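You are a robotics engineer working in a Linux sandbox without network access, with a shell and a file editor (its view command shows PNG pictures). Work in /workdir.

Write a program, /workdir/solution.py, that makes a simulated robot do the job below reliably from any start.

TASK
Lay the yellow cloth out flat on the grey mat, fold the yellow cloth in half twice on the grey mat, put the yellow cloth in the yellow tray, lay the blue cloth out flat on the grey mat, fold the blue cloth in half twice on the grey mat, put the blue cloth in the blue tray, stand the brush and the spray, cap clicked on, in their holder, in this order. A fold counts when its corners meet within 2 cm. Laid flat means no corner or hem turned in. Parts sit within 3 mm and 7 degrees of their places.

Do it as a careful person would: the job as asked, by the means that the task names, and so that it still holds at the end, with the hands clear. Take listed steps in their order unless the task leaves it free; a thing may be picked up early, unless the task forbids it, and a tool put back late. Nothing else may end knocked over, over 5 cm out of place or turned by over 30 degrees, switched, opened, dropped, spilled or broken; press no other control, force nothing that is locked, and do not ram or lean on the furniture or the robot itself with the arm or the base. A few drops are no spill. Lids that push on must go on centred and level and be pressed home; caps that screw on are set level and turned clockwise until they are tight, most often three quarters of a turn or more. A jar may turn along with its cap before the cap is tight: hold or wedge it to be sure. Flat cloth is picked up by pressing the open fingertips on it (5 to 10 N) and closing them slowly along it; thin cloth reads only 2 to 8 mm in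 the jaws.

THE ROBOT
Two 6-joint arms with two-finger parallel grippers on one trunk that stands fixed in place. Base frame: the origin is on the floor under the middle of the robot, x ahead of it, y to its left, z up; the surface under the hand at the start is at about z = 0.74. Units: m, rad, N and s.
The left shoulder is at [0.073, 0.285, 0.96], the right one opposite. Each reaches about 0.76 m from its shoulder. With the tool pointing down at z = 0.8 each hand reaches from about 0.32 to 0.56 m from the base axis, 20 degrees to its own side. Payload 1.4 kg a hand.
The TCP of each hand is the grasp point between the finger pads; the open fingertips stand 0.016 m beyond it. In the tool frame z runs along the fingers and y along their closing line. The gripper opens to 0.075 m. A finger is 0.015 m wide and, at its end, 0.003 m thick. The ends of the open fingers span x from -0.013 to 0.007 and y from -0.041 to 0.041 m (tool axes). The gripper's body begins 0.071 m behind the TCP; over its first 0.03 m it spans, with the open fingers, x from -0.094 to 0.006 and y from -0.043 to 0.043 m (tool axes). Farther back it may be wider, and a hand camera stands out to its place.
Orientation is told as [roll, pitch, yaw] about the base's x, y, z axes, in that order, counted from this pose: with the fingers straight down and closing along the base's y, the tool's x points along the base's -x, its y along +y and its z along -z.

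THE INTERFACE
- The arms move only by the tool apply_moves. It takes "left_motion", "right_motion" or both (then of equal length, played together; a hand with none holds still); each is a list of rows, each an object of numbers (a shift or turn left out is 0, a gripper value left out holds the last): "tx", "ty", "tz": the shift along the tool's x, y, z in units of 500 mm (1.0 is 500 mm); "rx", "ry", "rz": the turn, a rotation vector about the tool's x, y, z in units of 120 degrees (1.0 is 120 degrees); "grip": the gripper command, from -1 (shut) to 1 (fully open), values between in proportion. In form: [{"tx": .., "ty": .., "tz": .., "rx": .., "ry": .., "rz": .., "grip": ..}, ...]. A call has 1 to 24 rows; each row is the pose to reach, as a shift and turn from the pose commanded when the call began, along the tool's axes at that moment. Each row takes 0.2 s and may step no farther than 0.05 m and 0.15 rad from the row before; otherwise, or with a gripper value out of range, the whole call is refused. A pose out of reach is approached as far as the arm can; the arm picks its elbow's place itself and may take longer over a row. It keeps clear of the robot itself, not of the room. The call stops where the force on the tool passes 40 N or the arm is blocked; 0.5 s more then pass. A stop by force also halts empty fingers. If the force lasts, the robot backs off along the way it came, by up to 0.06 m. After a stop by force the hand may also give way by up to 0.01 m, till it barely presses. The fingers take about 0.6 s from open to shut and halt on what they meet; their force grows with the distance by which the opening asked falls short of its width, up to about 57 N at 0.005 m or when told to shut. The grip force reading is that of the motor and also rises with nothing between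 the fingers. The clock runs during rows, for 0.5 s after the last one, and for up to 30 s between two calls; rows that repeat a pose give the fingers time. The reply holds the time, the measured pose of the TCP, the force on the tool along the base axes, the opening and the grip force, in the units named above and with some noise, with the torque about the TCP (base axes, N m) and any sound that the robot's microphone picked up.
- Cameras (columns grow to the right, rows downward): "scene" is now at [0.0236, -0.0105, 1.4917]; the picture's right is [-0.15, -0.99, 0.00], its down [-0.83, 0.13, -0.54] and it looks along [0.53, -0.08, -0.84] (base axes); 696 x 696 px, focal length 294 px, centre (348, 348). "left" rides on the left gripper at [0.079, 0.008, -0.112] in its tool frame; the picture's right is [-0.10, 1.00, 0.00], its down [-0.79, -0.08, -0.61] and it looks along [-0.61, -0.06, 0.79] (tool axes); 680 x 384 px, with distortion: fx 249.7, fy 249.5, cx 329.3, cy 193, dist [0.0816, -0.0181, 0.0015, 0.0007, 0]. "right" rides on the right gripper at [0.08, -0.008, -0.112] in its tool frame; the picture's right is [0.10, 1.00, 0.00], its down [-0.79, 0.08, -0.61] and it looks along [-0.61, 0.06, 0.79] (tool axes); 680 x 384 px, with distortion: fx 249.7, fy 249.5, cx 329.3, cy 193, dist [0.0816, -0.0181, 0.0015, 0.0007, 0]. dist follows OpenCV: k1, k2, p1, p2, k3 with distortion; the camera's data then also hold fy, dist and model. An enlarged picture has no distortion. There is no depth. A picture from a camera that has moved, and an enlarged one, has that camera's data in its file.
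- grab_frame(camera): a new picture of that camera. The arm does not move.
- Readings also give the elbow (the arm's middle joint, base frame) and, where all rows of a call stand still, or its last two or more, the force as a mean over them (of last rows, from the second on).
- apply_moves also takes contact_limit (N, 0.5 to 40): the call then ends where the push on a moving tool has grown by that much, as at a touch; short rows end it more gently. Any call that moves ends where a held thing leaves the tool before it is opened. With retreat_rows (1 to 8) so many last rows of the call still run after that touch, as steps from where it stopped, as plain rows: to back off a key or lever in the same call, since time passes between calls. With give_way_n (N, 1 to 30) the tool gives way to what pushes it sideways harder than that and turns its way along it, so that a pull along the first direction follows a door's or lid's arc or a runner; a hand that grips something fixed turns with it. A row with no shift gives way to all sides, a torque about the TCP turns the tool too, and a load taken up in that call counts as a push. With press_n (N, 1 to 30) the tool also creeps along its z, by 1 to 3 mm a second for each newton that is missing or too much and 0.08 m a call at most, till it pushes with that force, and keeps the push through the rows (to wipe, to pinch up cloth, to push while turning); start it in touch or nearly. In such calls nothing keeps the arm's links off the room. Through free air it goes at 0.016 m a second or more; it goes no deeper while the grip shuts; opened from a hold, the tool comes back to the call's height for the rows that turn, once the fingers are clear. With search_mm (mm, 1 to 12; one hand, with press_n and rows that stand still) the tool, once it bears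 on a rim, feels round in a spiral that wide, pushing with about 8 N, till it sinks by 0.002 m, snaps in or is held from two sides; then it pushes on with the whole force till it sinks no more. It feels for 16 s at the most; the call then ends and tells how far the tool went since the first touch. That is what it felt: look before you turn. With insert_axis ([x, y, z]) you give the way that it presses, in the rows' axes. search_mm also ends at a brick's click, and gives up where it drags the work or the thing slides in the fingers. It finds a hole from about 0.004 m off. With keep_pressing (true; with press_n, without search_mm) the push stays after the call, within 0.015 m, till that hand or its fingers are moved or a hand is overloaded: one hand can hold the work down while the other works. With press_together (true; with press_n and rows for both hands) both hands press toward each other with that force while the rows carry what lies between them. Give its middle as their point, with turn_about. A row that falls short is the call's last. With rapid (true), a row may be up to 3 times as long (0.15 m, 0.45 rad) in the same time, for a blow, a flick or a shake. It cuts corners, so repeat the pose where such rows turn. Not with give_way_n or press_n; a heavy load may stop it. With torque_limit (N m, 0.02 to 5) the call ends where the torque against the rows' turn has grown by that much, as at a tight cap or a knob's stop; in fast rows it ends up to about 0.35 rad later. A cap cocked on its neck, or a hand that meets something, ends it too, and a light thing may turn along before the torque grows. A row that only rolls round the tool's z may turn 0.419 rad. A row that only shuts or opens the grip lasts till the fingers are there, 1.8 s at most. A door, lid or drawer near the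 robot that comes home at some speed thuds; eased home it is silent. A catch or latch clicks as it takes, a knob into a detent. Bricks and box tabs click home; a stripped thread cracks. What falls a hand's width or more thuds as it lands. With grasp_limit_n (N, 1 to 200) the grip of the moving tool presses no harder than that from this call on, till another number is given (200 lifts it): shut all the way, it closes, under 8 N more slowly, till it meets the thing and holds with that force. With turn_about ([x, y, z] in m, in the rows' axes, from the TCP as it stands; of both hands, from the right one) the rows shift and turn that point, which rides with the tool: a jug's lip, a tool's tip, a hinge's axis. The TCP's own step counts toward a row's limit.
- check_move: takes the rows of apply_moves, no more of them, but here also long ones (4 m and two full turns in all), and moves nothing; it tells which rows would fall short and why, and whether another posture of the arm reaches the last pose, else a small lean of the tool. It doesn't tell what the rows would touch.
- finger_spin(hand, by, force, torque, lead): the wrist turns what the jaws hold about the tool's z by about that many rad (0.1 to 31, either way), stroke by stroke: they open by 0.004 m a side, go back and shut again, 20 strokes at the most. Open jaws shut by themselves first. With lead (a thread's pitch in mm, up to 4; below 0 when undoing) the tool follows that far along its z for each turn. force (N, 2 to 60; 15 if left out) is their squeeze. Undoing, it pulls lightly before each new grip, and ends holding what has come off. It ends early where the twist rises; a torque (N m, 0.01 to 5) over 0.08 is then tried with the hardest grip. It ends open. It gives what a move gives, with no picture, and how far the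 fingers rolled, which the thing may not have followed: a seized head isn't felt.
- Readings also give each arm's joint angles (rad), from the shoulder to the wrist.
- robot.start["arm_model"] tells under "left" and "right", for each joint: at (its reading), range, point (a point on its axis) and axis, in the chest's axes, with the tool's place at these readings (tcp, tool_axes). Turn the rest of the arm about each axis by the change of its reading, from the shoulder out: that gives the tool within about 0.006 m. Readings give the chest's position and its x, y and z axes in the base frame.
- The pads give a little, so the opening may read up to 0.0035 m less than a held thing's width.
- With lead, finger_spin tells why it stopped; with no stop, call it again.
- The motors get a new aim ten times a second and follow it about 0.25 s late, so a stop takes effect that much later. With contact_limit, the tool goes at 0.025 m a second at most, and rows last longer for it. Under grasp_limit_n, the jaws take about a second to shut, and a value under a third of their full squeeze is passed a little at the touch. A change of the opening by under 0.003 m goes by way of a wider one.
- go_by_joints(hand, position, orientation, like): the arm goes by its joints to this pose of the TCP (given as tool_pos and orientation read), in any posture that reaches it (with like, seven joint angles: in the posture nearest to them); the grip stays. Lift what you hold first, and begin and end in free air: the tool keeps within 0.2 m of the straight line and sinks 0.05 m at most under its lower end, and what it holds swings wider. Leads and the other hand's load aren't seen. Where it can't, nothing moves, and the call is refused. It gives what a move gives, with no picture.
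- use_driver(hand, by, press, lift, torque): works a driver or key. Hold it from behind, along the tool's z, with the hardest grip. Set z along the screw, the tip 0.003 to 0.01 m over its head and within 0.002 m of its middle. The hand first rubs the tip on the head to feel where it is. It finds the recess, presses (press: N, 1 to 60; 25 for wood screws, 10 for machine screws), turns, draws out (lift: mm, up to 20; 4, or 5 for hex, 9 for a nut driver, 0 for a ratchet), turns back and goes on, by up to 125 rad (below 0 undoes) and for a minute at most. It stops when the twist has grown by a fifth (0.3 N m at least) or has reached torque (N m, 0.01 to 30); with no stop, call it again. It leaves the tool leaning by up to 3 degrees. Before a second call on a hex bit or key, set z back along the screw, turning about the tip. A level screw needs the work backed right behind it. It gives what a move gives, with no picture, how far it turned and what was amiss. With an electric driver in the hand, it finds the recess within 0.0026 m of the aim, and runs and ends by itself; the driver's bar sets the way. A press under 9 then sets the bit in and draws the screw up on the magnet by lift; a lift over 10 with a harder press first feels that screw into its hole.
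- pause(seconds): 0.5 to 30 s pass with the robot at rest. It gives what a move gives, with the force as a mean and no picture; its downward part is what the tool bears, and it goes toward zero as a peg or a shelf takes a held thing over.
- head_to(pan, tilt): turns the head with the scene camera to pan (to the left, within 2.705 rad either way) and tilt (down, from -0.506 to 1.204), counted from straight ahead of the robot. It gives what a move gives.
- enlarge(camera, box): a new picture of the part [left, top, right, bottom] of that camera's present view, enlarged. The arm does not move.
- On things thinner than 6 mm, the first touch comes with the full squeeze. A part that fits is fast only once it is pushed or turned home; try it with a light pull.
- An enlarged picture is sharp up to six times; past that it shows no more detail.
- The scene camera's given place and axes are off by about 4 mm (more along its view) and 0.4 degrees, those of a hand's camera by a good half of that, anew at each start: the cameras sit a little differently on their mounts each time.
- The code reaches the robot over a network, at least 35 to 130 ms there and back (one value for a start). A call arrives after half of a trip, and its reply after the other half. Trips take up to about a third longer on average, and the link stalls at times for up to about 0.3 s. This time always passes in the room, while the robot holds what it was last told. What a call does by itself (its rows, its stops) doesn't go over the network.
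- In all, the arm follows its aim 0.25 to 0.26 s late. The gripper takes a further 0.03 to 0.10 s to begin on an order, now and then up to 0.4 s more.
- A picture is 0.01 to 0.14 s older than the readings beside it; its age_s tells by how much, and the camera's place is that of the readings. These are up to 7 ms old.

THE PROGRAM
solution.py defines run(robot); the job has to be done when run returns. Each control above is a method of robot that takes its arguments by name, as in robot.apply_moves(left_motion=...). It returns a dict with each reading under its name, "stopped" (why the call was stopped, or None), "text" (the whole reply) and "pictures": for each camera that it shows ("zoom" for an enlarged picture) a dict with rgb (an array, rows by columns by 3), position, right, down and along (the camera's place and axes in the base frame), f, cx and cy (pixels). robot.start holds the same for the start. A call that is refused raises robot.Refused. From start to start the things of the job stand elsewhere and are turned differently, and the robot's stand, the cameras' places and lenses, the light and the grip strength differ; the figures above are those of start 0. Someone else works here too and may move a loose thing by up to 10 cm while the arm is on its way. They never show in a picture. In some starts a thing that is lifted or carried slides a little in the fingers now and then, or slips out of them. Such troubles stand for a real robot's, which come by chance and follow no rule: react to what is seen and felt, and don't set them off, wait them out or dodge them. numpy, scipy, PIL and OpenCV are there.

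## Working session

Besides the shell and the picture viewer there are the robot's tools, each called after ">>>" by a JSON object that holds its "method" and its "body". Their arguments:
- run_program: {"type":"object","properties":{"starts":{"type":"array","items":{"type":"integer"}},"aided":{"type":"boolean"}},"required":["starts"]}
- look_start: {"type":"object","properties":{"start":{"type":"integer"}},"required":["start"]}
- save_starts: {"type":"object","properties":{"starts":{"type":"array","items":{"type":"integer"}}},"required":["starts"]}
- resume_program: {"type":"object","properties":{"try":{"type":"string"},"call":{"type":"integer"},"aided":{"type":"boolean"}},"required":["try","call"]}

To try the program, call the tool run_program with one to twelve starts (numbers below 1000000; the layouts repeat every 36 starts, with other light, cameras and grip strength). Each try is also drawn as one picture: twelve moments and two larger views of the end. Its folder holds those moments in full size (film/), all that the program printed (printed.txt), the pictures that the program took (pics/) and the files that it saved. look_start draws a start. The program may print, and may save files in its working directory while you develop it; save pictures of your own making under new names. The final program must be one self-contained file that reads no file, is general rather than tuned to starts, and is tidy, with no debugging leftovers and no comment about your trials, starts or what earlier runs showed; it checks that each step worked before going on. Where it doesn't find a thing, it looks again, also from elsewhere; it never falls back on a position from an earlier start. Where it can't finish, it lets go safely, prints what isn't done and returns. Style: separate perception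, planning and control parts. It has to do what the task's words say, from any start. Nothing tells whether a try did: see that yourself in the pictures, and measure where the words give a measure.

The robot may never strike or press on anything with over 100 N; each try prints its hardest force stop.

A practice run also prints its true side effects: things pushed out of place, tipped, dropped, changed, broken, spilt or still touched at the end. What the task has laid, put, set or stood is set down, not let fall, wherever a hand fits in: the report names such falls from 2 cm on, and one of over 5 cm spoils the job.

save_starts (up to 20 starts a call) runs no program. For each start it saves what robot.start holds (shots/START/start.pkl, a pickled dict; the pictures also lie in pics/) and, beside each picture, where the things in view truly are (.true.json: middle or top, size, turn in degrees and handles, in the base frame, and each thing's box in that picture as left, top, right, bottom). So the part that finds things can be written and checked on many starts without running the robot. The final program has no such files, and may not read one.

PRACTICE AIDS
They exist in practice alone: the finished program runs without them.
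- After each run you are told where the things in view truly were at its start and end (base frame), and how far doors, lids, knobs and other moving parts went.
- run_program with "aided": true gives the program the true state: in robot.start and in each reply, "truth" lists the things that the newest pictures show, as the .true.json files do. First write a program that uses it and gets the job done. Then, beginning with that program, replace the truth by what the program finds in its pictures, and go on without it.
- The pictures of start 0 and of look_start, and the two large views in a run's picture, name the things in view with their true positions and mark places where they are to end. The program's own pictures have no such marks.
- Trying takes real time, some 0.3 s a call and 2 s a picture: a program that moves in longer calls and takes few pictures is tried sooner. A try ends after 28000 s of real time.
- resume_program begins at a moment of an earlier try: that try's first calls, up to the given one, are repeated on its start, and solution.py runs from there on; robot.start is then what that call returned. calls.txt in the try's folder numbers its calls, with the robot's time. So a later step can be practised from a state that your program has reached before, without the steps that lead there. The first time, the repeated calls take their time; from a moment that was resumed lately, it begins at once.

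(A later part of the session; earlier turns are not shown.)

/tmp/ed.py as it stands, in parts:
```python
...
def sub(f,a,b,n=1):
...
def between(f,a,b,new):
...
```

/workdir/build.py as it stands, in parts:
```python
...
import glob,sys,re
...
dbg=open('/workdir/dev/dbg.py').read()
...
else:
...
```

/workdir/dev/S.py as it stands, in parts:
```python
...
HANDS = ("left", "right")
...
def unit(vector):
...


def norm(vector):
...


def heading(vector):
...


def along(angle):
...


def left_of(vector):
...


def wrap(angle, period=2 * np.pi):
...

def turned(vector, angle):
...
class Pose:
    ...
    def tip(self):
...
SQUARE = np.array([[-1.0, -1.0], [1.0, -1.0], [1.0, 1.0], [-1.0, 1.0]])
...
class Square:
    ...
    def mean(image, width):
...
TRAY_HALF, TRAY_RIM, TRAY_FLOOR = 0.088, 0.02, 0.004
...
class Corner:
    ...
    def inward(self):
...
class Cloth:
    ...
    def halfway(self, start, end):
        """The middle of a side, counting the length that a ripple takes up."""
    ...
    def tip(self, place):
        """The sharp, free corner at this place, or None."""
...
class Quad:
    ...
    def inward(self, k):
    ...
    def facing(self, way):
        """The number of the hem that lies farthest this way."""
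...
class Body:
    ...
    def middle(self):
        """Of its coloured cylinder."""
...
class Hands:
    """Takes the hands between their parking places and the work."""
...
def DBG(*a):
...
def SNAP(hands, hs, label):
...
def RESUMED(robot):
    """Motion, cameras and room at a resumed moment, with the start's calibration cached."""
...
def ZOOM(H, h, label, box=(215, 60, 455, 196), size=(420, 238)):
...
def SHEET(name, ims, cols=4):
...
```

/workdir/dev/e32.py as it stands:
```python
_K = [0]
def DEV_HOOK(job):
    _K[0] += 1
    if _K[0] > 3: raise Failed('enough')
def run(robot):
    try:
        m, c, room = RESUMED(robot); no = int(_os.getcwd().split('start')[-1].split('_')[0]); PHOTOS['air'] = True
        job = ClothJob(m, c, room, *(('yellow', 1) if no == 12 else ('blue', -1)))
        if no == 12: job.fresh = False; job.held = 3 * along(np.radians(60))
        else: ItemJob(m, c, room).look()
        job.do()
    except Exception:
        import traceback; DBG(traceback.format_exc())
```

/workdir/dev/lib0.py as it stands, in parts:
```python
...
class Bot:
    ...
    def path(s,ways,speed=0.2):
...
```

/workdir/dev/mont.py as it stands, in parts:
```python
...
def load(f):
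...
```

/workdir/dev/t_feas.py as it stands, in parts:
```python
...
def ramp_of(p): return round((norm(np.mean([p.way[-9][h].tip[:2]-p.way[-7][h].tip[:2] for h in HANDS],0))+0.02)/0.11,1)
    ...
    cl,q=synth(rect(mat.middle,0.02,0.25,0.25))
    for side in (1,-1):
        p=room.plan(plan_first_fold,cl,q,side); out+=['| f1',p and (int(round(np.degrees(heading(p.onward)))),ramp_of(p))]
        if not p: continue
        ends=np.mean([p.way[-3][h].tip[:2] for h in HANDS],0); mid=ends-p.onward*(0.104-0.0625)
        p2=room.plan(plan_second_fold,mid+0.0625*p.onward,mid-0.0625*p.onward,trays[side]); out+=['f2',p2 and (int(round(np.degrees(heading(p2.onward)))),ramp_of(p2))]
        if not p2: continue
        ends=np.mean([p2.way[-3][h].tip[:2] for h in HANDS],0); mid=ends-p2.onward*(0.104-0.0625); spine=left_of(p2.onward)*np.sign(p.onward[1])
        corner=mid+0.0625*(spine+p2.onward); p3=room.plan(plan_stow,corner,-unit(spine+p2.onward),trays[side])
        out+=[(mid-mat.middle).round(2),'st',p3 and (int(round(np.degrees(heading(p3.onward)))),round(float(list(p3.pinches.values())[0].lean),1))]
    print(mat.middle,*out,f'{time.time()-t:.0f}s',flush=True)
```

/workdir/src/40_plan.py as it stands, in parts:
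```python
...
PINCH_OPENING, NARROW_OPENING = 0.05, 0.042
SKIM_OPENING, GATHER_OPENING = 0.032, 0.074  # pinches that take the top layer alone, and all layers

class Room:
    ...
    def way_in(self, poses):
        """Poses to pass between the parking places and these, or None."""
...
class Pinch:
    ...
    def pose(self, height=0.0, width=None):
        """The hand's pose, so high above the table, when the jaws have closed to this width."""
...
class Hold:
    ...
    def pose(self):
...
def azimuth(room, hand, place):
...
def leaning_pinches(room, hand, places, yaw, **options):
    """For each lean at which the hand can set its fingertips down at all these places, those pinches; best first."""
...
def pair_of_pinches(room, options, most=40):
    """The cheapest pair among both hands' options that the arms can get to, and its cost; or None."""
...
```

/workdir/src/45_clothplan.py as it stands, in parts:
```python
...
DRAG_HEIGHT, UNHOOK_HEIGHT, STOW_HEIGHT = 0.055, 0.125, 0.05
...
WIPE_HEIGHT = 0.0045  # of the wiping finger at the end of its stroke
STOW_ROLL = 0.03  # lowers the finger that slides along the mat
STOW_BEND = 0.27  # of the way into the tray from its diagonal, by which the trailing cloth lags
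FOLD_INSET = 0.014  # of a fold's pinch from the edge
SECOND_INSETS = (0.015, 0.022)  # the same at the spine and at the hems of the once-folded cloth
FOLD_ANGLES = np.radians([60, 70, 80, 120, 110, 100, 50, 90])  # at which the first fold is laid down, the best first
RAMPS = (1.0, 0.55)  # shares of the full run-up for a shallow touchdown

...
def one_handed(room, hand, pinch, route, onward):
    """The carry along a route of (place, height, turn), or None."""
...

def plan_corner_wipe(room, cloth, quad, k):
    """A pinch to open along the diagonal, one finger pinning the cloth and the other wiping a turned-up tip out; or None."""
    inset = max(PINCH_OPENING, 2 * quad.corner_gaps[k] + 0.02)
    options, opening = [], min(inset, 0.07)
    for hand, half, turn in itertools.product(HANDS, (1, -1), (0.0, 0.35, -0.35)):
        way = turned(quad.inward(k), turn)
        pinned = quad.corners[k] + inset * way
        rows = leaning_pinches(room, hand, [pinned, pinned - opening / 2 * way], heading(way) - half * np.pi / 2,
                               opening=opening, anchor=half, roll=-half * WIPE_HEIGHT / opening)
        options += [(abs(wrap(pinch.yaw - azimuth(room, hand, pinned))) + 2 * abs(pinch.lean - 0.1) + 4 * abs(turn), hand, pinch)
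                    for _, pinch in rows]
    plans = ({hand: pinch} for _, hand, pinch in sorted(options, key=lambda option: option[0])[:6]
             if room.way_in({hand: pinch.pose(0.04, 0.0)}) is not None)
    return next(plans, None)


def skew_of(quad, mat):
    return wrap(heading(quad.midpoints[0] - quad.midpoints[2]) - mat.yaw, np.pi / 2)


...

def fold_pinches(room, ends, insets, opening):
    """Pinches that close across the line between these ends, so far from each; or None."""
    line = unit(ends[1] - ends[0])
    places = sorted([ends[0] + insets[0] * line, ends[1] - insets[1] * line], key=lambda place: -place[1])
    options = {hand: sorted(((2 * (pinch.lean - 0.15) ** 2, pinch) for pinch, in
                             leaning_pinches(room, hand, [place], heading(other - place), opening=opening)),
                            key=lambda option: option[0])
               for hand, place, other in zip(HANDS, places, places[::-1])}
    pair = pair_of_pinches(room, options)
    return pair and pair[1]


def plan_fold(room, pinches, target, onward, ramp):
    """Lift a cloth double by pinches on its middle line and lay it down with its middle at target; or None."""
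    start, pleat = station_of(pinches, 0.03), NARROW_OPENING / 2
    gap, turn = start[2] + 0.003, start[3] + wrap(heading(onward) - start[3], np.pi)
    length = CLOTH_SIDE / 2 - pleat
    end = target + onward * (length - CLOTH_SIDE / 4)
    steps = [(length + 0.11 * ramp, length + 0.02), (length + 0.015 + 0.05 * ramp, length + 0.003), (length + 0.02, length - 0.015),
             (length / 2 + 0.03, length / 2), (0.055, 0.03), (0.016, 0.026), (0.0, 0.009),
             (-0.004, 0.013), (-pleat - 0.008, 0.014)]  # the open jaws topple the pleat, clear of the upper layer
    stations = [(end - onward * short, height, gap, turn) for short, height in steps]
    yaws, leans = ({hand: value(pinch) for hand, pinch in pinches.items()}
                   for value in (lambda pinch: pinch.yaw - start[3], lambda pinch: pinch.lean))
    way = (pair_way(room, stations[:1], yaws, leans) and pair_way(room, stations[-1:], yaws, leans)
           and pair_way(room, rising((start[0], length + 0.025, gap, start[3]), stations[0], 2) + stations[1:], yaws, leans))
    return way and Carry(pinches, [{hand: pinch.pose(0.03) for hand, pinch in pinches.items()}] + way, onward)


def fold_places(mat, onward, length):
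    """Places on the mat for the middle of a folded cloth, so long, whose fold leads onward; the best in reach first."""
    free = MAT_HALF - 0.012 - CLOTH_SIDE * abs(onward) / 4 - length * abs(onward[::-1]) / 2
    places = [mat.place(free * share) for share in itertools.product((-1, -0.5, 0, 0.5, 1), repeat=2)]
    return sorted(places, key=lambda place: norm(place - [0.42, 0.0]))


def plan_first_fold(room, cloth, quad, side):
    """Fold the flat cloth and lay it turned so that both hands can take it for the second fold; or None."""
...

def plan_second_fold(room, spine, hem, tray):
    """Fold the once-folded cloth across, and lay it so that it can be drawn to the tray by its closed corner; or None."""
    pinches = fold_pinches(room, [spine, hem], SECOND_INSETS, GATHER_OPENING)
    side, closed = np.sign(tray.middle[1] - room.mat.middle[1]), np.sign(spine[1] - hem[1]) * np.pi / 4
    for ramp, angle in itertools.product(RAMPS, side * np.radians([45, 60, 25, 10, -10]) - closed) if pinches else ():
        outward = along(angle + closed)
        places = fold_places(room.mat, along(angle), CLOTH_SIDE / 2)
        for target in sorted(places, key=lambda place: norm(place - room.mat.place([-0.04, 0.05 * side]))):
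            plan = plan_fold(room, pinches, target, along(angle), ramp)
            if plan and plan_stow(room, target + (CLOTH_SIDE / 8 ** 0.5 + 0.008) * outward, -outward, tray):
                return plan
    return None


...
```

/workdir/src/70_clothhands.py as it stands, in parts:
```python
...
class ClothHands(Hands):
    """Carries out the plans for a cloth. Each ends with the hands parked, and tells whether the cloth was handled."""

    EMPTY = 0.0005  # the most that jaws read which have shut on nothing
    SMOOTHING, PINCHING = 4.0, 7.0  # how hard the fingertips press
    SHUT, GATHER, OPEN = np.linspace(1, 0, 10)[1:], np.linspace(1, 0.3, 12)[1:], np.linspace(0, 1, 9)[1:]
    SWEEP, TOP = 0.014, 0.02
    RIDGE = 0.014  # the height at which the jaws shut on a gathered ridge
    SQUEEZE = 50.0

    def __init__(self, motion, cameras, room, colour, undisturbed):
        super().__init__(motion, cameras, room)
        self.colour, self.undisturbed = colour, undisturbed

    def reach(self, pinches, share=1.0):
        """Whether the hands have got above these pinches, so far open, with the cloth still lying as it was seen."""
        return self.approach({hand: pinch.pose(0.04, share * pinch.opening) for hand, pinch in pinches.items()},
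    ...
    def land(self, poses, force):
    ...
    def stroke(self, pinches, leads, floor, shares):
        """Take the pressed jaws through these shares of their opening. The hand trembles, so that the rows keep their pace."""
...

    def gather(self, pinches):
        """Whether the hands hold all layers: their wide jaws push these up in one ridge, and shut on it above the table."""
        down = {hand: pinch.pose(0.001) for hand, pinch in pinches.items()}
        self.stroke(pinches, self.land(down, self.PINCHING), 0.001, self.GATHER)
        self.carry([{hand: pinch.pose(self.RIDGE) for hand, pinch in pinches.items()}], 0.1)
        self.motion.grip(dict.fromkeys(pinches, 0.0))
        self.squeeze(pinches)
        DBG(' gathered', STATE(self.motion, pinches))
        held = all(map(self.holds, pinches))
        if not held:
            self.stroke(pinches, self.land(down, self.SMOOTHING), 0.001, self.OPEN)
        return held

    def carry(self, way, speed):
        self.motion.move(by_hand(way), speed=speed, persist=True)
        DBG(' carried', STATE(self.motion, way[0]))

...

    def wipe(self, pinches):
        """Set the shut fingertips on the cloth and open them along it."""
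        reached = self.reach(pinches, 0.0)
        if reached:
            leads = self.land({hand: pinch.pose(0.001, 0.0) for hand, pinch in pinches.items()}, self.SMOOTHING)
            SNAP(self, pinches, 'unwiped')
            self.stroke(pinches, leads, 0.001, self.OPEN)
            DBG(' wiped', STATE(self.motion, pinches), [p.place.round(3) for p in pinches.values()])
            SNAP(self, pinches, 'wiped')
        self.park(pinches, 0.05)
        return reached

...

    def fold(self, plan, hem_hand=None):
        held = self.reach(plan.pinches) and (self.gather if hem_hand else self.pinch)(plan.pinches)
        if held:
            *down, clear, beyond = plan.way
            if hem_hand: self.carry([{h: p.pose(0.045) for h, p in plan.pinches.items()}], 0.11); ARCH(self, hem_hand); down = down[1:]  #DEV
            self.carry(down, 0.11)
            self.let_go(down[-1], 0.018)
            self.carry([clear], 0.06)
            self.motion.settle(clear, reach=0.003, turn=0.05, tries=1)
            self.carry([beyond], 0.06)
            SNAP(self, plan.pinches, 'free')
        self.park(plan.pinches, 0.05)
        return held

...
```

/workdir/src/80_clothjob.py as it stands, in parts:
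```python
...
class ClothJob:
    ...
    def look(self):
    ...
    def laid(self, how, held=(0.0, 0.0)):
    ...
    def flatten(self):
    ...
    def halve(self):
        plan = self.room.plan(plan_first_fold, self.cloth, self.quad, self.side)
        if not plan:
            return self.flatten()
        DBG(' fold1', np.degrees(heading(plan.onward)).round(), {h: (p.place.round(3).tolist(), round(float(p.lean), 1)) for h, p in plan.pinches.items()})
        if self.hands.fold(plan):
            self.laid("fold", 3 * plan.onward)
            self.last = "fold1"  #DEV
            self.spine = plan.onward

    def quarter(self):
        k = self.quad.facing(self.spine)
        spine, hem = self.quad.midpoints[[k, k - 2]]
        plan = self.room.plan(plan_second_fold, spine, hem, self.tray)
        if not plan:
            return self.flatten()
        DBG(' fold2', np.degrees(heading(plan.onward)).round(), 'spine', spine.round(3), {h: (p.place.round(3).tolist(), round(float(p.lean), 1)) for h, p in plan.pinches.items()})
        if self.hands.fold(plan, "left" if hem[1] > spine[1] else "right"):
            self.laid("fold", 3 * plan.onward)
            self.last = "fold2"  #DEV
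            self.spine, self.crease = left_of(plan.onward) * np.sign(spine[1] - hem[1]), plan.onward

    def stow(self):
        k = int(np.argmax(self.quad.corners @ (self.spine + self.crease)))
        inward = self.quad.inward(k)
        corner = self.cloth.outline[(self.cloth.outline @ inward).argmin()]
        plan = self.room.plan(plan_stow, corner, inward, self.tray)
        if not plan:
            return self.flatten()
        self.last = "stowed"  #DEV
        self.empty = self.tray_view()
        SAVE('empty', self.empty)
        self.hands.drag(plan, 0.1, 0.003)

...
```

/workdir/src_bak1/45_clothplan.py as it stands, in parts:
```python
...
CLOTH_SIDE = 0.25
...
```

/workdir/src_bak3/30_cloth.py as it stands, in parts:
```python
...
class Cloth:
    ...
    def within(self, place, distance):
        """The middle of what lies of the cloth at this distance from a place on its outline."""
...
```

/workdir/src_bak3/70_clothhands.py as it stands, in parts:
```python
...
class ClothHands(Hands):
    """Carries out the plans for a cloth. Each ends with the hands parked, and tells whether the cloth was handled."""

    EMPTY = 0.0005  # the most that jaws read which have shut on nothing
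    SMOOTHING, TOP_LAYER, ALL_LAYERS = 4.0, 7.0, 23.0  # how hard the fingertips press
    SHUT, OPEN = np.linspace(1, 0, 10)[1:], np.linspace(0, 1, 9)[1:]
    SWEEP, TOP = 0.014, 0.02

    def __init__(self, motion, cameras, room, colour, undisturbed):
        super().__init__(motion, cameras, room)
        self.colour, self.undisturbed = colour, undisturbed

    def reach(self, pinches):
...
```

```bash
cd /workdir; python3 - <<'E'
import sys; sys.path.insert(0,'dev')
from ed import *
between('45_clothplan.py','STOW_ROLL = ','STOW_BEND','''EDGE_ROLL = 0.03  # lowers the finger that slides along the mat
EDGE_HELD = 0.032  # how much of the cloth that finger gathers from outside
''')
between('45_clothplan.py','SECOND_INSETS','RAMPS = ','''END_SHARE = 0.6  # of the way from the spine to the hems, at which the once-folded cloth's end is taken
''')
between('45_clothplan.py','def fold_pinches','def plan_fold(','''def fold_pinches(room, left, right):
    """Pinches that close across the line between these ends; or None."""
    options = {}
    for hand, end, way in zip(HANDS, (left, right), (unit(right - left), unit(left - right))):
        rows = leaning_pinches(room, hand, [end + FOLD_INSET * way], heading(way), opening=NARROW_OPENING)
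        options[hand] = sorted(((2 * (pinch.lean - 0.15) ** 2, pinch) for pinch, in rows), key=lambda option: option[0])
    pair = pair_of_pinches(room, options)
    return pair and pair[1]


''')
between('45_clothplan.py','def fold_places',None,'''def plan_first_fold(room, cloth, quad, tray):
    """Fold the flat cloth and lay it on the mat where a hand can fold it again and draw it to the tray; or None."""
    far_left, near_left, near_right, far_right = np.roll(quad.corners, -quad.facing(np.array([0.0, 1.0])), 0)
    pinches = fold_pinches(room, cloth.halfway(near_left, far_left), cloth.halfway(near_right, far_right))
    handy = [0.42, 0.05 * np.sign(tray.middle[1] - room.mat.middle[1])]
    targets = room.mat.place(list(itertools.product(np.arange(-0.09, 0.1, 0.03), (-0.025, 0.0, 0.025))))
    for ramp, target in itertools.product(RAMPS, sorted(targets, key=lambda place: norm(place - handy))[:9]) if pinches else ():
        plan = plan_fold(room, pinches, target, along(0.0), ramp)
        if plan and plan_second_fold(room, target + np.array([[1, -2], [1, 2], [-1, 2], [-1, -2]]) * CLOTH_SIDE / 4, tray):
            return plan
    return None


def edge_pinches(room, hand, edge, inward):
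    """Pinches that gather all layers from outside this place of the outline, against a finger that stays put."""
    pinches = []
    for yaw in sorted(heading(inward) + np.array([1, -1]) * np.pi / 2, key=lambda yaw: abs(wrap(yaw - azimuth(room, hand, edge)))):
        anchor, place = np.sign(left_of(along(yaw)) @ inward), edge + (EDGE_HELD - NARROW_OPENING / 2) * inward + 0.002 * along(yaw)
        pinches += [pinch for pinch, in leaning_pinches(room, hand, [place], yaw, opening=NARROW_OPENING, anchor=anchor,
                                                        roll=anchor * EDGE_ROLL)[:3]]
    return pinches


def plan_second_fold(room, corners, tray):
    """Turn one end of the once-folded cloth, whose corners are given from its spine on, over onto the other; or None.

    Returns the carry and the wipe that opens the held edge. The closed corner is to face the tray.
    """
    ends = corners[:2] + END_SHARE * (corners[:1:-1] - corners[:2])
    start, end = sorted(ends, key=lambda place: norm(place - tray.middle))
    onward, spine = unit(end - start), corners[:2].mean(0)
    root, run = start + EDGE_HELD * onward, norm(end - start) - 2 * EDGE_HELD + OVERSHOOT
    steps = [(0.1 * run, 0.03), (0.29 * run, 0.062), (0.5 * run, 0.08), (0.75 * run, 0.066), (0.95 * run, 0.036), (run, 0.008),
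             (run + 0.008, 0.022), (run + 0.032, 0.019)]  # the open jaws topple the held edge
    for hand in sorted(HANDS, key=lambda hand: norm(end - room.arms[hand].base[:2])):
        plans = (one_handed(room, hand, pinch, [(root + far * onward, height, 0.0) for far, height in steps], onward)
                 for pinch in edge_pinches(room, hand, start, onward))
        plan = next(filter(None, plans), None)
        if plan and plan_stow(room, spine, unit(onward - unit(spine - corners.mean(0))), tray):
            return plan, plan_wipe(room, end, -onward, EDGE_HELD + 0.008)
    return None


def plan_stow(room, corner, inward, tray):
    """Gather the folded cloth's closed corner from outside, and draw it over the rim and along the tray's diagonal; or None."""
    hand = "left" if tray.middle[1] > room.mat.middle[1] else "right"
    diagonal = max((unit(turned(c, tray.yaw)) for c in SQUARE), key=lambda way: way @ unit(tray.middle - corner - 0.1 * inward))
    onward = turned(diagonal, STOW_BEND * np.sign(wrap(heading(diagonal) - heading(tray.middle - corner))))
    held, turn = PINCH_OPENING - EDGE_GAP, wrap(heading(onward) - heading(-inward))
    end = tray.middle + diagonal * (CLOTH_SIDE / 8 ** 0.5 - held + 0.008)
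    for pinch in edge_pinches(room, hand, corner, inward, held):
        start = pinch.pose(0.03, 0.0).tip[:2]
        route = [(start - 0.015 * inward, STOW_HEIGHT, 0.0), (end - 0.17 * onward, STOW_HEIGHT, turn),
                 (end - 0.08 * onward, STOW_HEIGHT, turn), (end - 0.015 * onward, 0.034, turn), (end, TRAY_FLOOR + 0.008, turn)]
        if (start - route[1][0]) @ onward > 0:
            del route[1]
        plan = one_handed(room, hand, pinch, route, onward)
        if plan:
            return plan
    return None
''')
between('45_clothplan.py','def edge_pinches','def plan_second_fold','''def edge_pinches(room, hand, edge, inward, held):
    """Pinches that gather all layers from outside this place of the outline, against a finger that stays so far within."""
    pinches, opening = [], held + EDGE_GAP
    for yaw in sorted(heading(inward) + np.array([1, -1]) * np.pi / 2, key=lambda yaw: abs(wrap(yaw - azimuth(room, hand, edge)))):
        anchor, place = np.sign(left_of(along(yaw)) @ inward), edge + (held - opening / 2) * inward + 0.002 * along(yaw)
        rows = leaning_pinches(room, hand, [place], yaw, opening=opening, anchor=anchor, roll=anchor * EDGE_ROLL)
        pinches += [pinch for pinch, in rows[:3]]
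    return pinches


''')
sub('45_clothplan.py','EDGE_HELD = 0.032  # how much of the cloth that finger gathers from outside\n','EDGE_GAP = 0.01  # from the cloth, at which that finger is set down\n')
sub('45_clothplan.py','RAMPS = (','END_HELD = 0.032  # how much of that end the jaws gather\nOVERSHOOT = 0.004  # by which it is carried farther, as its edge stays a little curled\nRAMPS = (')
sub('45_clothplan.py','EDGE_HELD','END_HELD',0)
sub('45_clothplan.py','edge_pinches(room, hand, start, onward))','edge_pinches(room, hand, start, onward, END_HELD))')
between('45_clothplan.py','def plan_corner_wipe','def skew_of','''def plan_wipe(room, edge, inward, inset):
    """A pinch to open toward this place of the outline, one finger pinning the cloth and the other wiping it out; or None."""
    options, opening = [], float(np.clip(inset, PINCH_OPENING, 0.07))
    for hand, half, turn in itertools.product(HANDS, (1, -1), (0.0, 0.35, -0.35)):
        way = turned(inward, turn)
        pinned = edge + inset * way
        rows = leaning_pinches(room, hand, [pinned, pinned - opening / 2 * way], heading(way) - half * np.pi / 2,
                               opening=opening, anchor=half, roll=-half * WIPE_HEIGHT / opening)
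        options += [(abs(wrap(pinch.yaw - azimuth(room, hand, pinned))) + 2 * abs(pinch.lean - 0.1) + 4 * abs(turn), hand, pinch)
                    for _, pinch in rows]
    plans = ({hand: pinch} for _, hand, pinch in sorted(options, key=lambda option: option[0])[:6]
             if room.way_in({hand: pinch.pose(0.04, 0.0)}) is not None)
    return next(plans, None)


def plan_corner_wipe(room, cloth, quad, k):
    return plan_wipe(room, quad.corners[k], quad.inward(k), max(PINCH_OPENING, 2 * quad.corner_gaps[k] + 0.02))


''')
sub('40_plan.py','SKIM_OPENING, GATHER_OPENING = 0.032, 0.074  # pinches that take the top layer alone, and all layers','SKIM_OPENING = 0.032  # of a pinch that takes the top layer alone')
between('70_clothhands.py','    def gather(','    def carry(','')
sub('70_clothhands.py','    SHUT, GATHER, OPEN = np.linspace(1, 0, 10)[1:], np.linspace(1, 0.3, 12)[1:], np.linspace(0, 1, 9)[1:]','    SHUT, OPEN = np.linspace(1, 0, 10)[1:], np.linspace(0, 1, 9)[1:]')
sub('70_clothhands.py','    RIDGE = 0.014  # the height at which the jaws shut on a gathered ridge\n','')
between('70_clothhands.py','    def fold(','            self.carry(down, 0.11)','''    def fold(self, plan, floor=0.001):
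        held = self.reach(plan.pinches) and self.pinch(plan.pinches, floor)
        if held:
            *down, clear, beyond = plan.way
''')
between('70_clothhands.py','    def wipe(','            DBG(\' wiped','''    def wipe(self, pinches, floor=0.001):
        """Set the shut fingertips on the cloth and open them along it."""
        reached = self.reach(pinches, 0.0)
        if reached:
            leads = self.land({hand: pinch.pose(floor, 0.0) for hand, pinch in pinches.items()}, self.SMOOTHING)
            SNAP(self, pinches, 'unwiped')
            self.stroke(pinches, leads, floor, self.OPEN)
''')
sub('80_clothjob.py','plan_first_fold, self.cloth, self.quad, self.side)','plan_first_fold, self.cloth, self.quad, self.tray)')
between('80_clothjob.py','    def quarter(','    def stow(','''    def quarter(self):
        plans = self.room.plan(plan_second_fold, np.roll(self.quad.corners, -self.quad.facing(self.spine), 0), self.tray)
        if not plans:
            return self.flatten()
        plan, wipe = plans
        DBG(' fold2', np.degrees(heading(plan.onward)).round(), {h: (p.place.round(3).tolist(), round(float(p.lean), 1)) for h, p in plan.pinches.items()}, wipe)
        if self.hands.fold(plan, 0.002):
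            self.laid("fold", -3 * plan.onward)
            self.last = "over"  #DEV
            self.crease = -plan.onward
            self.look()
            self.last = "fold2"  #DEV
            if wipe:
                self.hands.wipe(wipe, 0.003)

''')
s=open('dev/t_feas.py').read()
a=s.index("    for side in (1,-1):\n        p=room")
s=s[:a]+'''    for side in (1,-1):
        p=room.plan(plan_first_fold,cl,q,trays[side]); out+=['| f1',p and ramp_of(p)]
        if not p: continue
        ends=np.mean([p.way[-3][h].tip[:2] for h in HANDS],0); mid=ends-p.onward*(0.104-0.0625)
        p2,w=room.plan(plan_second_fold,mid+np.array([[1,-2],[1,2],[-1,2],[-1,-2]])*0.0625,trays[side]); (h,pp),=p2.pinches.items()
        out+=[(mid-mat.middle).round(2),h[0],round(float(pp.lean),1),'endtilt',round(np.degrees(p2.way[-3][h].R[2,1])),'wipe',w and [(h[0],round(float(x.lean),1)) for h,x in w.items()]]
        p3=room.plan(plan_stow,mid+[0.0625,0],unit(p2.onward-[1,0]),trays[side])
        out+=['st',p3 and (int(round(np.degrees(heading(p3.onward)))),round(float(list(p3.pinches.values())[0].lean),1))]
    print(mat.middle,*out,f'{time.time()-t:.0f}s',flush=True)
'''
open('dev/t_feas.py','w').write(s)
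E
python3 build.py dev/e32.py; (python3 dev/t_feas.py 0.383 0.433 > /tmp/o1 & python3 dev/t_feas.py 0.483 0.533 > /tmp/o2; wait; cat /tmp/o1 /tmp/o2)
```

```text
[ 0.383 -0.04 ] | f1 1.0 [0.06 0.02] r 0.7 endtilt 0 wipe [('r', 0.1)] st (30, 0.4) | f1 1.0 [ 0.06 -0.  ] r 0.1 endtilt 8 wipe [('l', 0.1)] st (-30, 0.3) 1s
[0.383 0.01 ] | f1 1.0 [0.06 0.03] l 0.7 endtilt -8 wipe [('r', 0.1)] st (30, 0.3) | f1 1.0 [ 0.06 -0.02] l 0.7 endtilt 0 wipe [('l', 0.1)] st (-30, 0.3) 1s
[0.383 0.06 ] | f1 1.0 [0.06 0.  ] l 0.1 endtilt -4 wipe [('r', 0.1)] st (30, 0.2) | f1 1.0 [ 0.06 -0.02] l 0.7 endtilt 0 wipe [('l', 0.1)] st (-30, 0.4) 1s
[0.383 0.11 ] | f1 1.0 [ 0.06 -0.03] l 0.1 endtilt -4 wipe [('l', 0.1)] st (30, 0.2) | f1 1.0 [ 0.06 -0.03] l 0.7 endtilt 0 wipe [('l', 0.1)] st (-30, 0.5) 1s
[0.383 0.16 ] | f1 1.0 [ 0.06 -0.02] l 0.1 endtilt 0 wipe [('l', 0.1)] st (30, 0.1) | f1 1.0 [ 0.06 -0.02] l 0.7 endtilt 0 wipe [('l', 0.1)] st (-30, 0.7) 1s
[ 0.433 -0.04 ] | f1 1.0 [0.   0.03] r 0.4 endtilt 0 wipe [('r', 0.1)] st (30, 0.3) | f1 1.0 [ 0. -0.] r 0.1 endtilt 8 wipe [('l', 0.1)] st (-30, 0.2) 1s
[0.433 0.01 ] | f1 1.0 [0.   0.02] r 0.7 endtilt 0 wipe [('r', 0.1)] st (30, 0.2) | f1 1.0 [ 0.   -0.03] l 0.6 endtilt 0 wipe [('l', 0.1)] st (-30, 0.3) 1s
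[0.433 0.06 ] | f1 1.0 [0. 0.] l 0.1 endtilt -4 wipe [('r', 0.1)] st (30, 0.2) | f1 1.0 [ 0.   -0.03] l 0.4 endtilt 0 wipe [('l', 0.1)] st (-30, 0.4) 1s
[0.433 0.11 ] | f1 1.0 [ 0.   -0.03] l 0.1 endtilt -4 wipe [('l', 0.1)] st (30, 0.1) | f1 1.0 [ 0.   -0.03] l 0.2 endtilt 0 wipe [('l', 0.1)] st (-30, 0.5) 1s
[0.433 0.16 ] | f1 1.0 [ 0.   -0.03] l 0.1 endtilt 0 wipe [('l', 0.1)] st (30, 0.1) | f1 1.0 [ 0.   -0.03] l 0.1 endtilt 0 wipe [('l', 0.1)] st (-30, 0.7) 1s
[ 0.483 -0.04 ] | f1 1.0 [-0.06  0.02] r 0.4 endtilt 0 wipe [('r', 0.1)] st (30, 0.3) | f1 1.0 [-0.06 -0.  ] l 0.7 endtilt 0 wipe [('l', 0.1)] st (-30, 0.2) 1s
[0.483 0.01 ] | f1 1.0 [-0.06  0.02] r 0.7 endtilt 0 wipe [('r', 0.1)] st (30, 0.2) | f1 1.0 [-0.06 -0.02] l 0.6 endtilt 0 wipe [('l', 0.1)] st (-30, 0.2) 1s
[0.483 0.06 ] | f1 1.0 [-0.06 -0.  ] l 0.1 endtilt -4 wipe [('r', 0.1)] st (30, 0.2) | f1 1.0 [-0.06 -0.03] l 0.3 endtilt 0 wipe [('l', 0.1)] st (-30, 0.4) 1s
[0.483 0.11 ] | f1 1.0 [-0.06 -0.03] l 0.1 endtilt 0 wipe [('l', 0.1)] st (30, 0.1) | f1 1.0 [-0.06 -0.03] l 0.1 endtilt 0 wipe [('l', 0.1)] st (-30, 0.5) 1s
[0.483 0.16 ] | f1 1.0 [-0.06 -0.02] l 0.1 endtilt 0 wipe [('l', 0.1)] st (30, 0.1) | f1 1.0 [-0.06 -0.02] l 0.1 endtilt 0 wipe [('l', 0.1)] st (-30, 0.6) 1s
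[ 0.533 -0.04 ] | f1 1.0 [-0.09  0.02] r 0.5 endtilt 0 wipe [('r', 0.1)] st (30, 0.4) | f1 1.0 [-0.09 -0.  ] r 0.1 endtilt 8 wipe [('l', 0.1)] st (-30, 0.3) 1s
[0.533 0.01 ] | f1 1.0 [-0.09  0.02] l 0.1 endtilt -8 wipe [('r', 0.1)] st (30, 0.3) | f1 1.0 [-0.09 -0.03] l 0.6 endtilt 0 wipe [('l', 0.1)] st (-30, 0.3) 1s
[0.533 0.06 ] | f1 1.0 [-0.09 -0.  ] l 0.1 endtilt -4 wipe [('r', 0.1)] st (30, 0.2) | f1 1.0 [-0.09 -0.03] l 0.4 endtilt 0 wipe [('l', 0.1)] st (-30, 0.4) 1s
[0.533 0.11 ] | f1 1.0 [-0.09 -0.03] l 0.1 endtilt -4 wipe [('l', 0.1)] st (30, 0.2) | f1 1.0 [-0.09 -0.03] l 0.2 endtilt 0 wipe [('l', 0.1)] st (-30, 0.5) 1s
[0.533 0.16 ] | f1 None | f1 None 0s
```

```bash
cd /workdir; head -24 runs/061_start99/log.txt | cut -c1-250; ls runs/061_start99 | head -20; ls runs/061_start99/pics | head -40
```

```text
left 7 sightings, last err [-0.54 -0.28 -0.15] [-0.8  0.2 -1.9] True
right 6 sightings, last err [ 0.12 -0.22  0.13] [-1.1 -0.5 -0.7] True
/workdir/runs/061_start99 Square(middle=array([0.5306, 0.1153]), yaw=0.0) [#34 t=42.4 real=35]
blue yellow items
 TRAY yellow [0.142 0.273] 0.0
 TRAY blue [ 0.143 -0.272] -0.0
look {'brush': [0.4285, -0.3275, 0.0], 'spray': [0.524, -0.369, 0.0], 'cap': [0.3838, -0.4213, 0.0]} [#37 t=42.4 real=39]
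SEEN blue heap d003 A=213 len [204, 121, 129, 163] cgap [7, 26, 10, 12] hgap 35 tips [0.0, 0.0, 0.0, 0.0] over 204 [#39 t=42.4 real=41]
STATE 0
 drag  left [ 0.428 -0.109] [0.611 0.235 0.752] 3
 landed 7.0 l [ 0.422 -0.104] z=2.1 tilt=-0.4 w=41.9 g=0 F=[-8.  8. 12.] t=52.3 #45 miss [[-5.9, 5.5]]
 closed l [ 0.429 -0.11 ] z=1.4 tilt=1.2 w=0.0 g=48 F=[-3.  3. 10.] t=60.1 #46
 landed 10.0 l [ 0.423 -0.102] z=2.5 tilt=-1.0 w=41.3 g=0 F=[-9.  6. 11.] t=67.4 #51 miss [[-4.8, 7.0]]
 closed l [ 0.425 -0.107] z=2.5 tilt=-0.5 w=2.1 g=27 F=[-3.  1. 11.] t=75.0 #52
 squeezed l [ 0.425 -0.107] z=2.5 tilt=-0.4 w=1.6 g=60 F=[-1.  0. 10.] t=75.8 #53
 carried l [0.613 0.234] z=16.8 tilt=11.5 w=1.6 g=60 F=[ 3. -1.  1.] t=80.3 #54
SEEN blue drag d005 A=391 len [221, 354, 8, 374] cgap [31, 19, 6, 12] hgap 24 tips [0.0, 0.0, 0.0, 0.0] over 227 [#60 t=86.5 real=86]
STATE 0
 drag unhook left [0.542 0.448] [0.521 0.035 0.76 ] 7
 DISTURBED
SEEN blue drag d009 A=362 len [233, 256, 78, 471] cgap [79, 2, 4, 36] hgap 30 tips [0.0, 0.0, 0.0, 0.0] over 235 [#66 t=94.1 real=98]
STATE 0
 drag unhook left [0.542 0.44 ] [0.521 0.035 0.76 ] 7
 DISTURBED
cal.pk
calls.txt
d001_items.pk
d002_heap.pk
d003_heap.jpg
d004_drag.pk
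d005_drag.jpg
d006_before.pk
d007_moved.pk
d008_drag.pk
d009_drag.jpg
d010_before.pk
d011_moved.pk
d012_drag.pk
d013_drag.jpg
d014_before.pk
d015_moved.pk
d016_drag.pk
d017_drag.jpg
d018_before.pk
000_left.json
000_left.png
000_right.json
000_right.png
000_scene.json
000_scene.png
003_scene.json
003_scene.png
004_zoom.json
004_zoom.png
005_zoom.json
005_zoom.png
007_left.json
007_left.png
010_left.json
010_left.png
012_left.json
012_left.png
014_left.json
014_left.png
017_left.json
017_left.png
019_left.json
019_left.png
021_left.json
021_left.png
024_zoom.json
024_zoom.png
026_right.json
026_right.png
029_right.json
029_right.png
031_right.json
031_right.png
033_right.json
033_right.png
036_right.json
036_right.png
038_right.json
038_right.png
```

```bash
cd /workdir; grep -E "^#(5[4-9]|60) " runs/061_start99/texts.txt | cut -c1-420; python3 - <<'E'
import pickle,cv2,numpy as np,glob
ims=[pickle.load(open(f'/workdir/runs/061_start99/{f}.pk','rb'))['rgb'][...,::-1] for f in ('d004_drag','d006_before','d007_moved')]
cv2.imwrite('/tmp/a.jpg',np.hstack([cv2.resize(i,(560,560),interpolation=cv2.INTER_AREA) for i in ims]))
E
ls runs/061_start99/film
```

```text
#54 apply_moves rows=19 dt=4.5 time_s: 80.3 | left_tool_pos: [0.6154, 0.2312, 0.7666] | left_force: [2.7, -1.4, 0.6] | left_gripper_width: 0.0016 | left_gripper_force: 60.2 | left_joint angles: [0.204, 1.232, 0.0, 0.759, 1.011, 1.581, -1.73] | right_tool_pos: [0.3416, -0.3432, 1.128] | right_force: [1.3, -0.5, 0.0] | right_gripper_width: 0.0752 | right_gripper_force: 0.0 | right_joint angles: [-0.229, -0.234, 0.0, 1.
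#55 apply_moves rows=1 dt=0.9 time_s: 81.2 | left_tool_pos: [0.6143, 0.2322, 0.7636] | left_force: [0.5, -0.9, 0.6] | left_gripper_width: 0.0016 | left_gripper_force: 60.0 | left_joint angles: [0.202, 1.227, 0.0, 0.78, 0.993, 1.581, -1.731] | right_tool_pos: [0.3416, -0.3433, 1.128] | right_force: [0.1, 0.5, -0.5] | right_gripper_width: 0.0752 | right_gripper_force: 0.0 | right_joint angles: [-0.229, -0.234, 0.0, 1.5
#56 apply_moves rows=1 dt=1.0 time_s: 82.2 | left_tool_pos: [0.6147, 0.2329, 0.7634] | left_force: [2.7, -1.1, 0.6] | left_mean force: [2.63, -1.12, 0.12] | left_gripper_width: 0.0248 | left_gripper_force: 0.1 | left_joint angles: [0.201, 1.225, 0.0, 0.782, 0.991, 1.581, -1.731] | right_tool_pos: [0.3416, -0.3433, 1.128] | right_force: [1.4, -0.2, -0.6] | right_mean force: [0.89, -0.07, 0.21] | right_gripper_width: 0
#57 apply_moves rows=2 dt=1.3 time_s: 83.5 | left_tool_pos: [0.6139, 0.2315, 0.81] | left_force: [-4.3, 1.4, -0.8] | left_gripper_width: 0.0248 | left_gripper_force: 0.0 | left_joint angles: [0.204, 1.182, 0.0, 0.686, 1.136, 1.581, -1.731] | right_tool_pos: [0.3415, -0.3434, 1.128] | right_force: [0.3, 0.0, 1.0] | right_gripper_width: 0.0752 | right_gripper_force: 0.1 | right_joint angles: [-0.229, -0.234, 0.0, 1.51,
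#58 apply_moves rows=12 dt=3.0 time_s: 86.5 | left_tool_pos: [0.3404, 0.2814, 1.1283] | left_force: [1.7, -0.5, -1.1] | left_gripper_width: 0.0248 | left_gripper_force: 0.1 | left_joint angles: [0.093, -0.279, 0.0, 1.553, 1.187, 1.627, 0.04] | right_tool_pos: [0.3415, -0.3433, 1.128] | right_force: [1.0, 0.4, -0.5] | right_gripper_width: 0.0752 | right_gripper_force: 0.0 | right_joint angles: [-0.229, -0.234, 0.0, 1.
#59 enlarge rows=0 dt=0.0 
#60 enlarge rows=0 dt=0.0 
00_0s.png
01_24s.png
02_48s.png
03_80s.png
04_110s.png
05_141s.png
06_187s.png
07_232s.png
08_290s.png
09_359s.png
10_442s.png
11_538s.png
```

View /tmp/a.jpg

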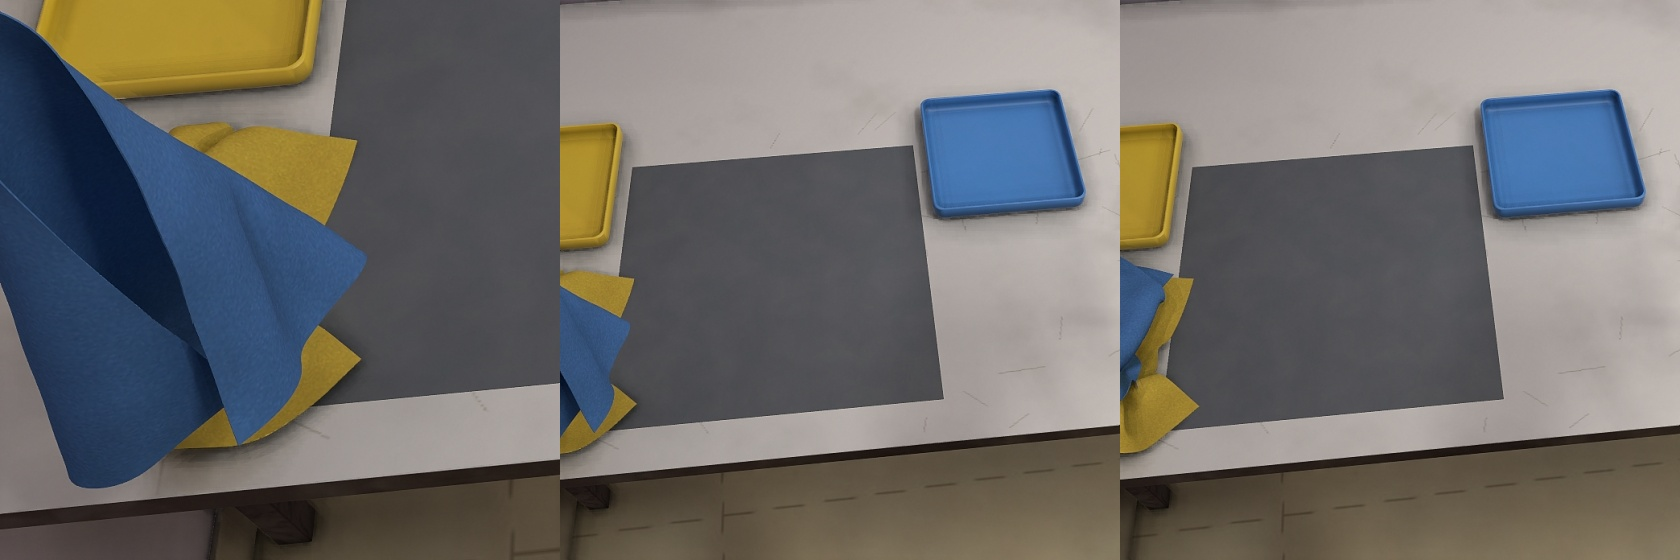

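```bash
cd /workdir; grep -n -B22 -A6 "thud" runs/061_start74/log.txt | cut -c1-210 | tail -22; ls runs/061_start74/film; python3 - <<'E'
import cv2,numpy as np
a=cv2.imread('/workdir/runs/061_start99/film.png'); print(a.shape)
b=cv2.imread('/workdir/runs/061_start99/film/05_141s.png'); print(b.shape)
E
cp runs/061_start99/film.png /tmp/a.png
```

```text
62- hem [[0.407, -0.017], [0.661, -0.004]] -0.33 inf None
63- hem [[0.651, 0.24], [0.427, 0.229]] -0.48 5.48 (np.float64(-1.0), 1.0)
64- landed 7.0 l [0.641 0.207] z=1.8 tilt=0.2 w=50.4 g=0 F=[-0.  1.  8.] | r [0.434 0.196] z=1.5 tilt=0.3 w=49.6 g=0 F=[4. 4. 8.] t=237.7 #160 miss [[-2.6, -0.4], [-3.3, 1.4]]
65- closed l [0.642 0.207] z=2.0 tilt=0.3 w=1.7 g=55 F=[ 6. -1.  7.] | r [0.435 0.198] z=1.6 tilt=0.7 w=2.1 g=55 F=[2. 4. 7.] t=240.4 #161
66- carried l [0.727 0.204] z=223.8 tilt=-44.5 w=1.8 g=55 F=[-4. -2. -0.] | r [ 0.725 -0.002] z=227.5 tilt=-50.6 w=2.2 g=55 F=[-15.  -3.  -1.] t=244.7 #162
67- gap [0.204 0.218 0.232]
68- carried l [0.524 0.206] z=59.9 tilt=-0.3 w=1.7 g=56 F=[ 5. -1.  1.] | r [ 0.526 -0.001] z=66.9 tilt=-13.6 w=1.9 g=55 F=[-9. -2.  1.] t=247.9 #163
69- carried l [0.459 0.205] z=25.0 tilt=-0.4 w=1.7 g=55 F=[ 8. -2. -2.] | r [ 0.46  -0.004] z=28.3 tilt=-1.9 w=1.9 g=54 F=[-8. -3.  1.] t=249.4 #164
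70- pressed l [0.477 0.208] z=6.5 tilt=-1.7 w=1.7 g=55 F=[-2. -3.  5.] | r [ 0.482 -0.003] z=6.7 tilt=-3.8 w=1.9 g=55 F=[8. 8. 2.] t=255.3 #169
71- spread l [0.428 0.217] z=1.1 tilt=-0.3 w=50.1 g=0 F=[ 3. -0.  3.] | r [ 0.443 -0.025] z=2.2 tilt=-3.1 w=50.2 g=0 F=[6. 4. 2.] t=258.1 #170 [4, 16]
72-SEEN yellow hang d023 A=473 len [409, 191, 409, 191] cgap [56, 134, 14, 16] hgap 95 tips [0.0, 0.0, 0.0, 0.0] over 579 [#177 t=265.6 real=231]
73-STATE 0
74- drag  right [ 0.374 -0.45 ] [0.455 0.151 0.752] 3
75- landed 7.0 r [ 0.376 -0.452] z=1.0 tilt=0.1 w=42.5 g=0 F=[-3.  2.  9.] t=273.5 #182 miss [[1.5, -2.3]]
76- closed r [ 0.38  -0.451] z=0.7 tilt=1.3 w=1.0 g=55 F=[0. 1. 9.] t=276.0 #183
77:   ! 184 apply_moves None ['heard: thud, thud, thud']
78- carried r [0.452 0.151] z=13.9 tilt=21.5 w=1.0 g=55 F=[3. 2. 1.] t=282.6 #185
79-SEEN yellow drag d025 A=247 len [294, 147, 294, 147] cgap [106, 15, 30, 6] hgap 73 tips [0.0, 0.0, 0.0, 0.1] over 71 [#190 t=288.8 real=273]
80-STATE 0
81- skim [[0.443, 0.092], [0.384, -0.099]] 0.212 -1.0 1.0 6
82- landed 4.0 l [0.44  0.092] z=1.7 tilt=-0.5 w=32.1 g=0 F=[-0.  1.  4.] | r [ 0.384 -0.099] z=0.9 tilt=-0.1 w=31.9 g=0 F=[-1.  0.  4.] t=298.4 #196 miss [[-2.8, -0.4], [-0.1, -0.2]]
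83- closed l [0.441 0.092] z=2.6 tilt=-0.4 w=0.2 g=18 F=[ 4. -2.  3.] | r [ 0.383 -0.1  ] z=0.9 tilt=0.2 w=0.0 g=23 F=[-1.  1.  3.] t=301.0 #197
00_0s.png
01_37s.png
02_61s.png
03_103s.png
04_148s.png
05_187s.png
06_263s.png
07_333s.png
08_461s.png
09_643s.png
10_721s.png
11_828s.png
(1000, 1280, 3)
(400, 640, 3)
```

View /tmp/a.png

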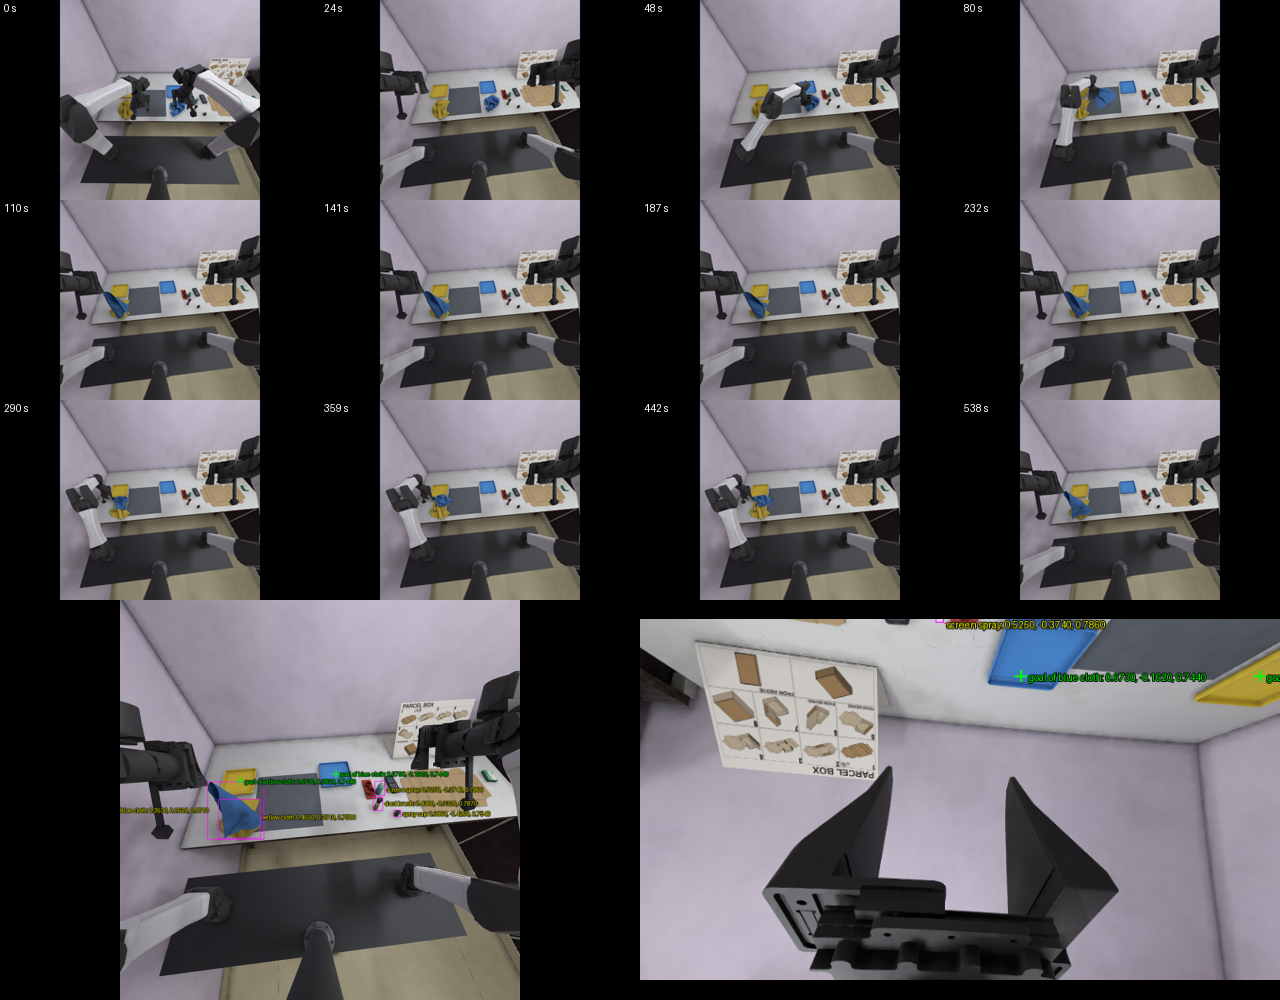

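```bash
cd /workdir; cp runs/061_start99/cal.pk cal/99.pk; cat > dev/e36.py <<'E'
def DEV_HOOK(job): pass
def run(robot):
    try:
        m, c, room = RESUMED(robot); H = Hands(m, c, room)
        SHEET('steps', [ZOOM(H, 'left', 'parked', (0, 0, 680, 384), (680, 384)), ZOOM(H, 'left', 'parked', (230, 70, 430, 183), (680, 384))], 2)
    except Exception:
        import traceback; DBG(traceback.format_exc())
E
python3 build.py dev/e36.py; python3 dev/mo.py 2 640 runs/061_start74/film/06_263s.png runs/061_start74/d023_hang.jpg; grep -l "over [2-9][0-9][0-9]" runs/*/log.txt | while read f; do grep -H "SEEN.*over [2-9][0-9][0-9]" $f | grep -v "heap\|stowed" | head -1 | cut -c1-150; done
```

```text
runs/033_start5/log.txt:SEEN yellow drag d005 A=300 len [195, 208, 148, 187] cgap [30, 22, 21, 8] hgap 19 tips [0.0, 0.0, 0.0, 0.0] over 216 [#61 t=78
runs/048_start5/log.txt:SEEN yellow drag d005 A=310 len [205, 203, 147, 189] cgap [30, 21, 16, 10] hgap 18 tips [0.0, 0.0, 0.0, 0.0] over 217 [#54 t=6
runs/049_start16/log.txt:SEEN yellow drag d039 A=304 len [177, 222, 156, 176] cgap [34, 23, 27, 12] hgap 22 tips [0.0, 0.0, 0.0, 0.0] over 228 [#131 t
runs/054_start44/log.txt:SEEN yellow drag d005 A=310 len [178, 222, 137, 200] cgap [21, 24, 19, 18] hgap 32 tips [0.0, 0.0, 0.0, 0.0] over 253 [#54 t=
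runs/061_start74/log.txt:SEEN yellow hang d023 A=473 len [409, 191, 409, 191] cgap [56, 134, 14, 16] hgap 95 tips [0.0, 0.0, 0.0, 0.0] over 579 [#177 
runs/061_start82/log.txt:SEEN yellow drag d005 A=287 len [210, 200, 210, 200] cgap [41, 65, 38, 33] hgap 80 tips [0.0, 0.0, 0.0, 0.0] over 253 [#51 t=
runs/061_start99/log.txt:SEEN blue drag d005 A=391 len [221, 354, 8, 374] cgap [31, 19, 6, 12] hgap 24 tips [0.0, 0.0, 0.0, 0.0] over 227 [#60 t=86.5 
```

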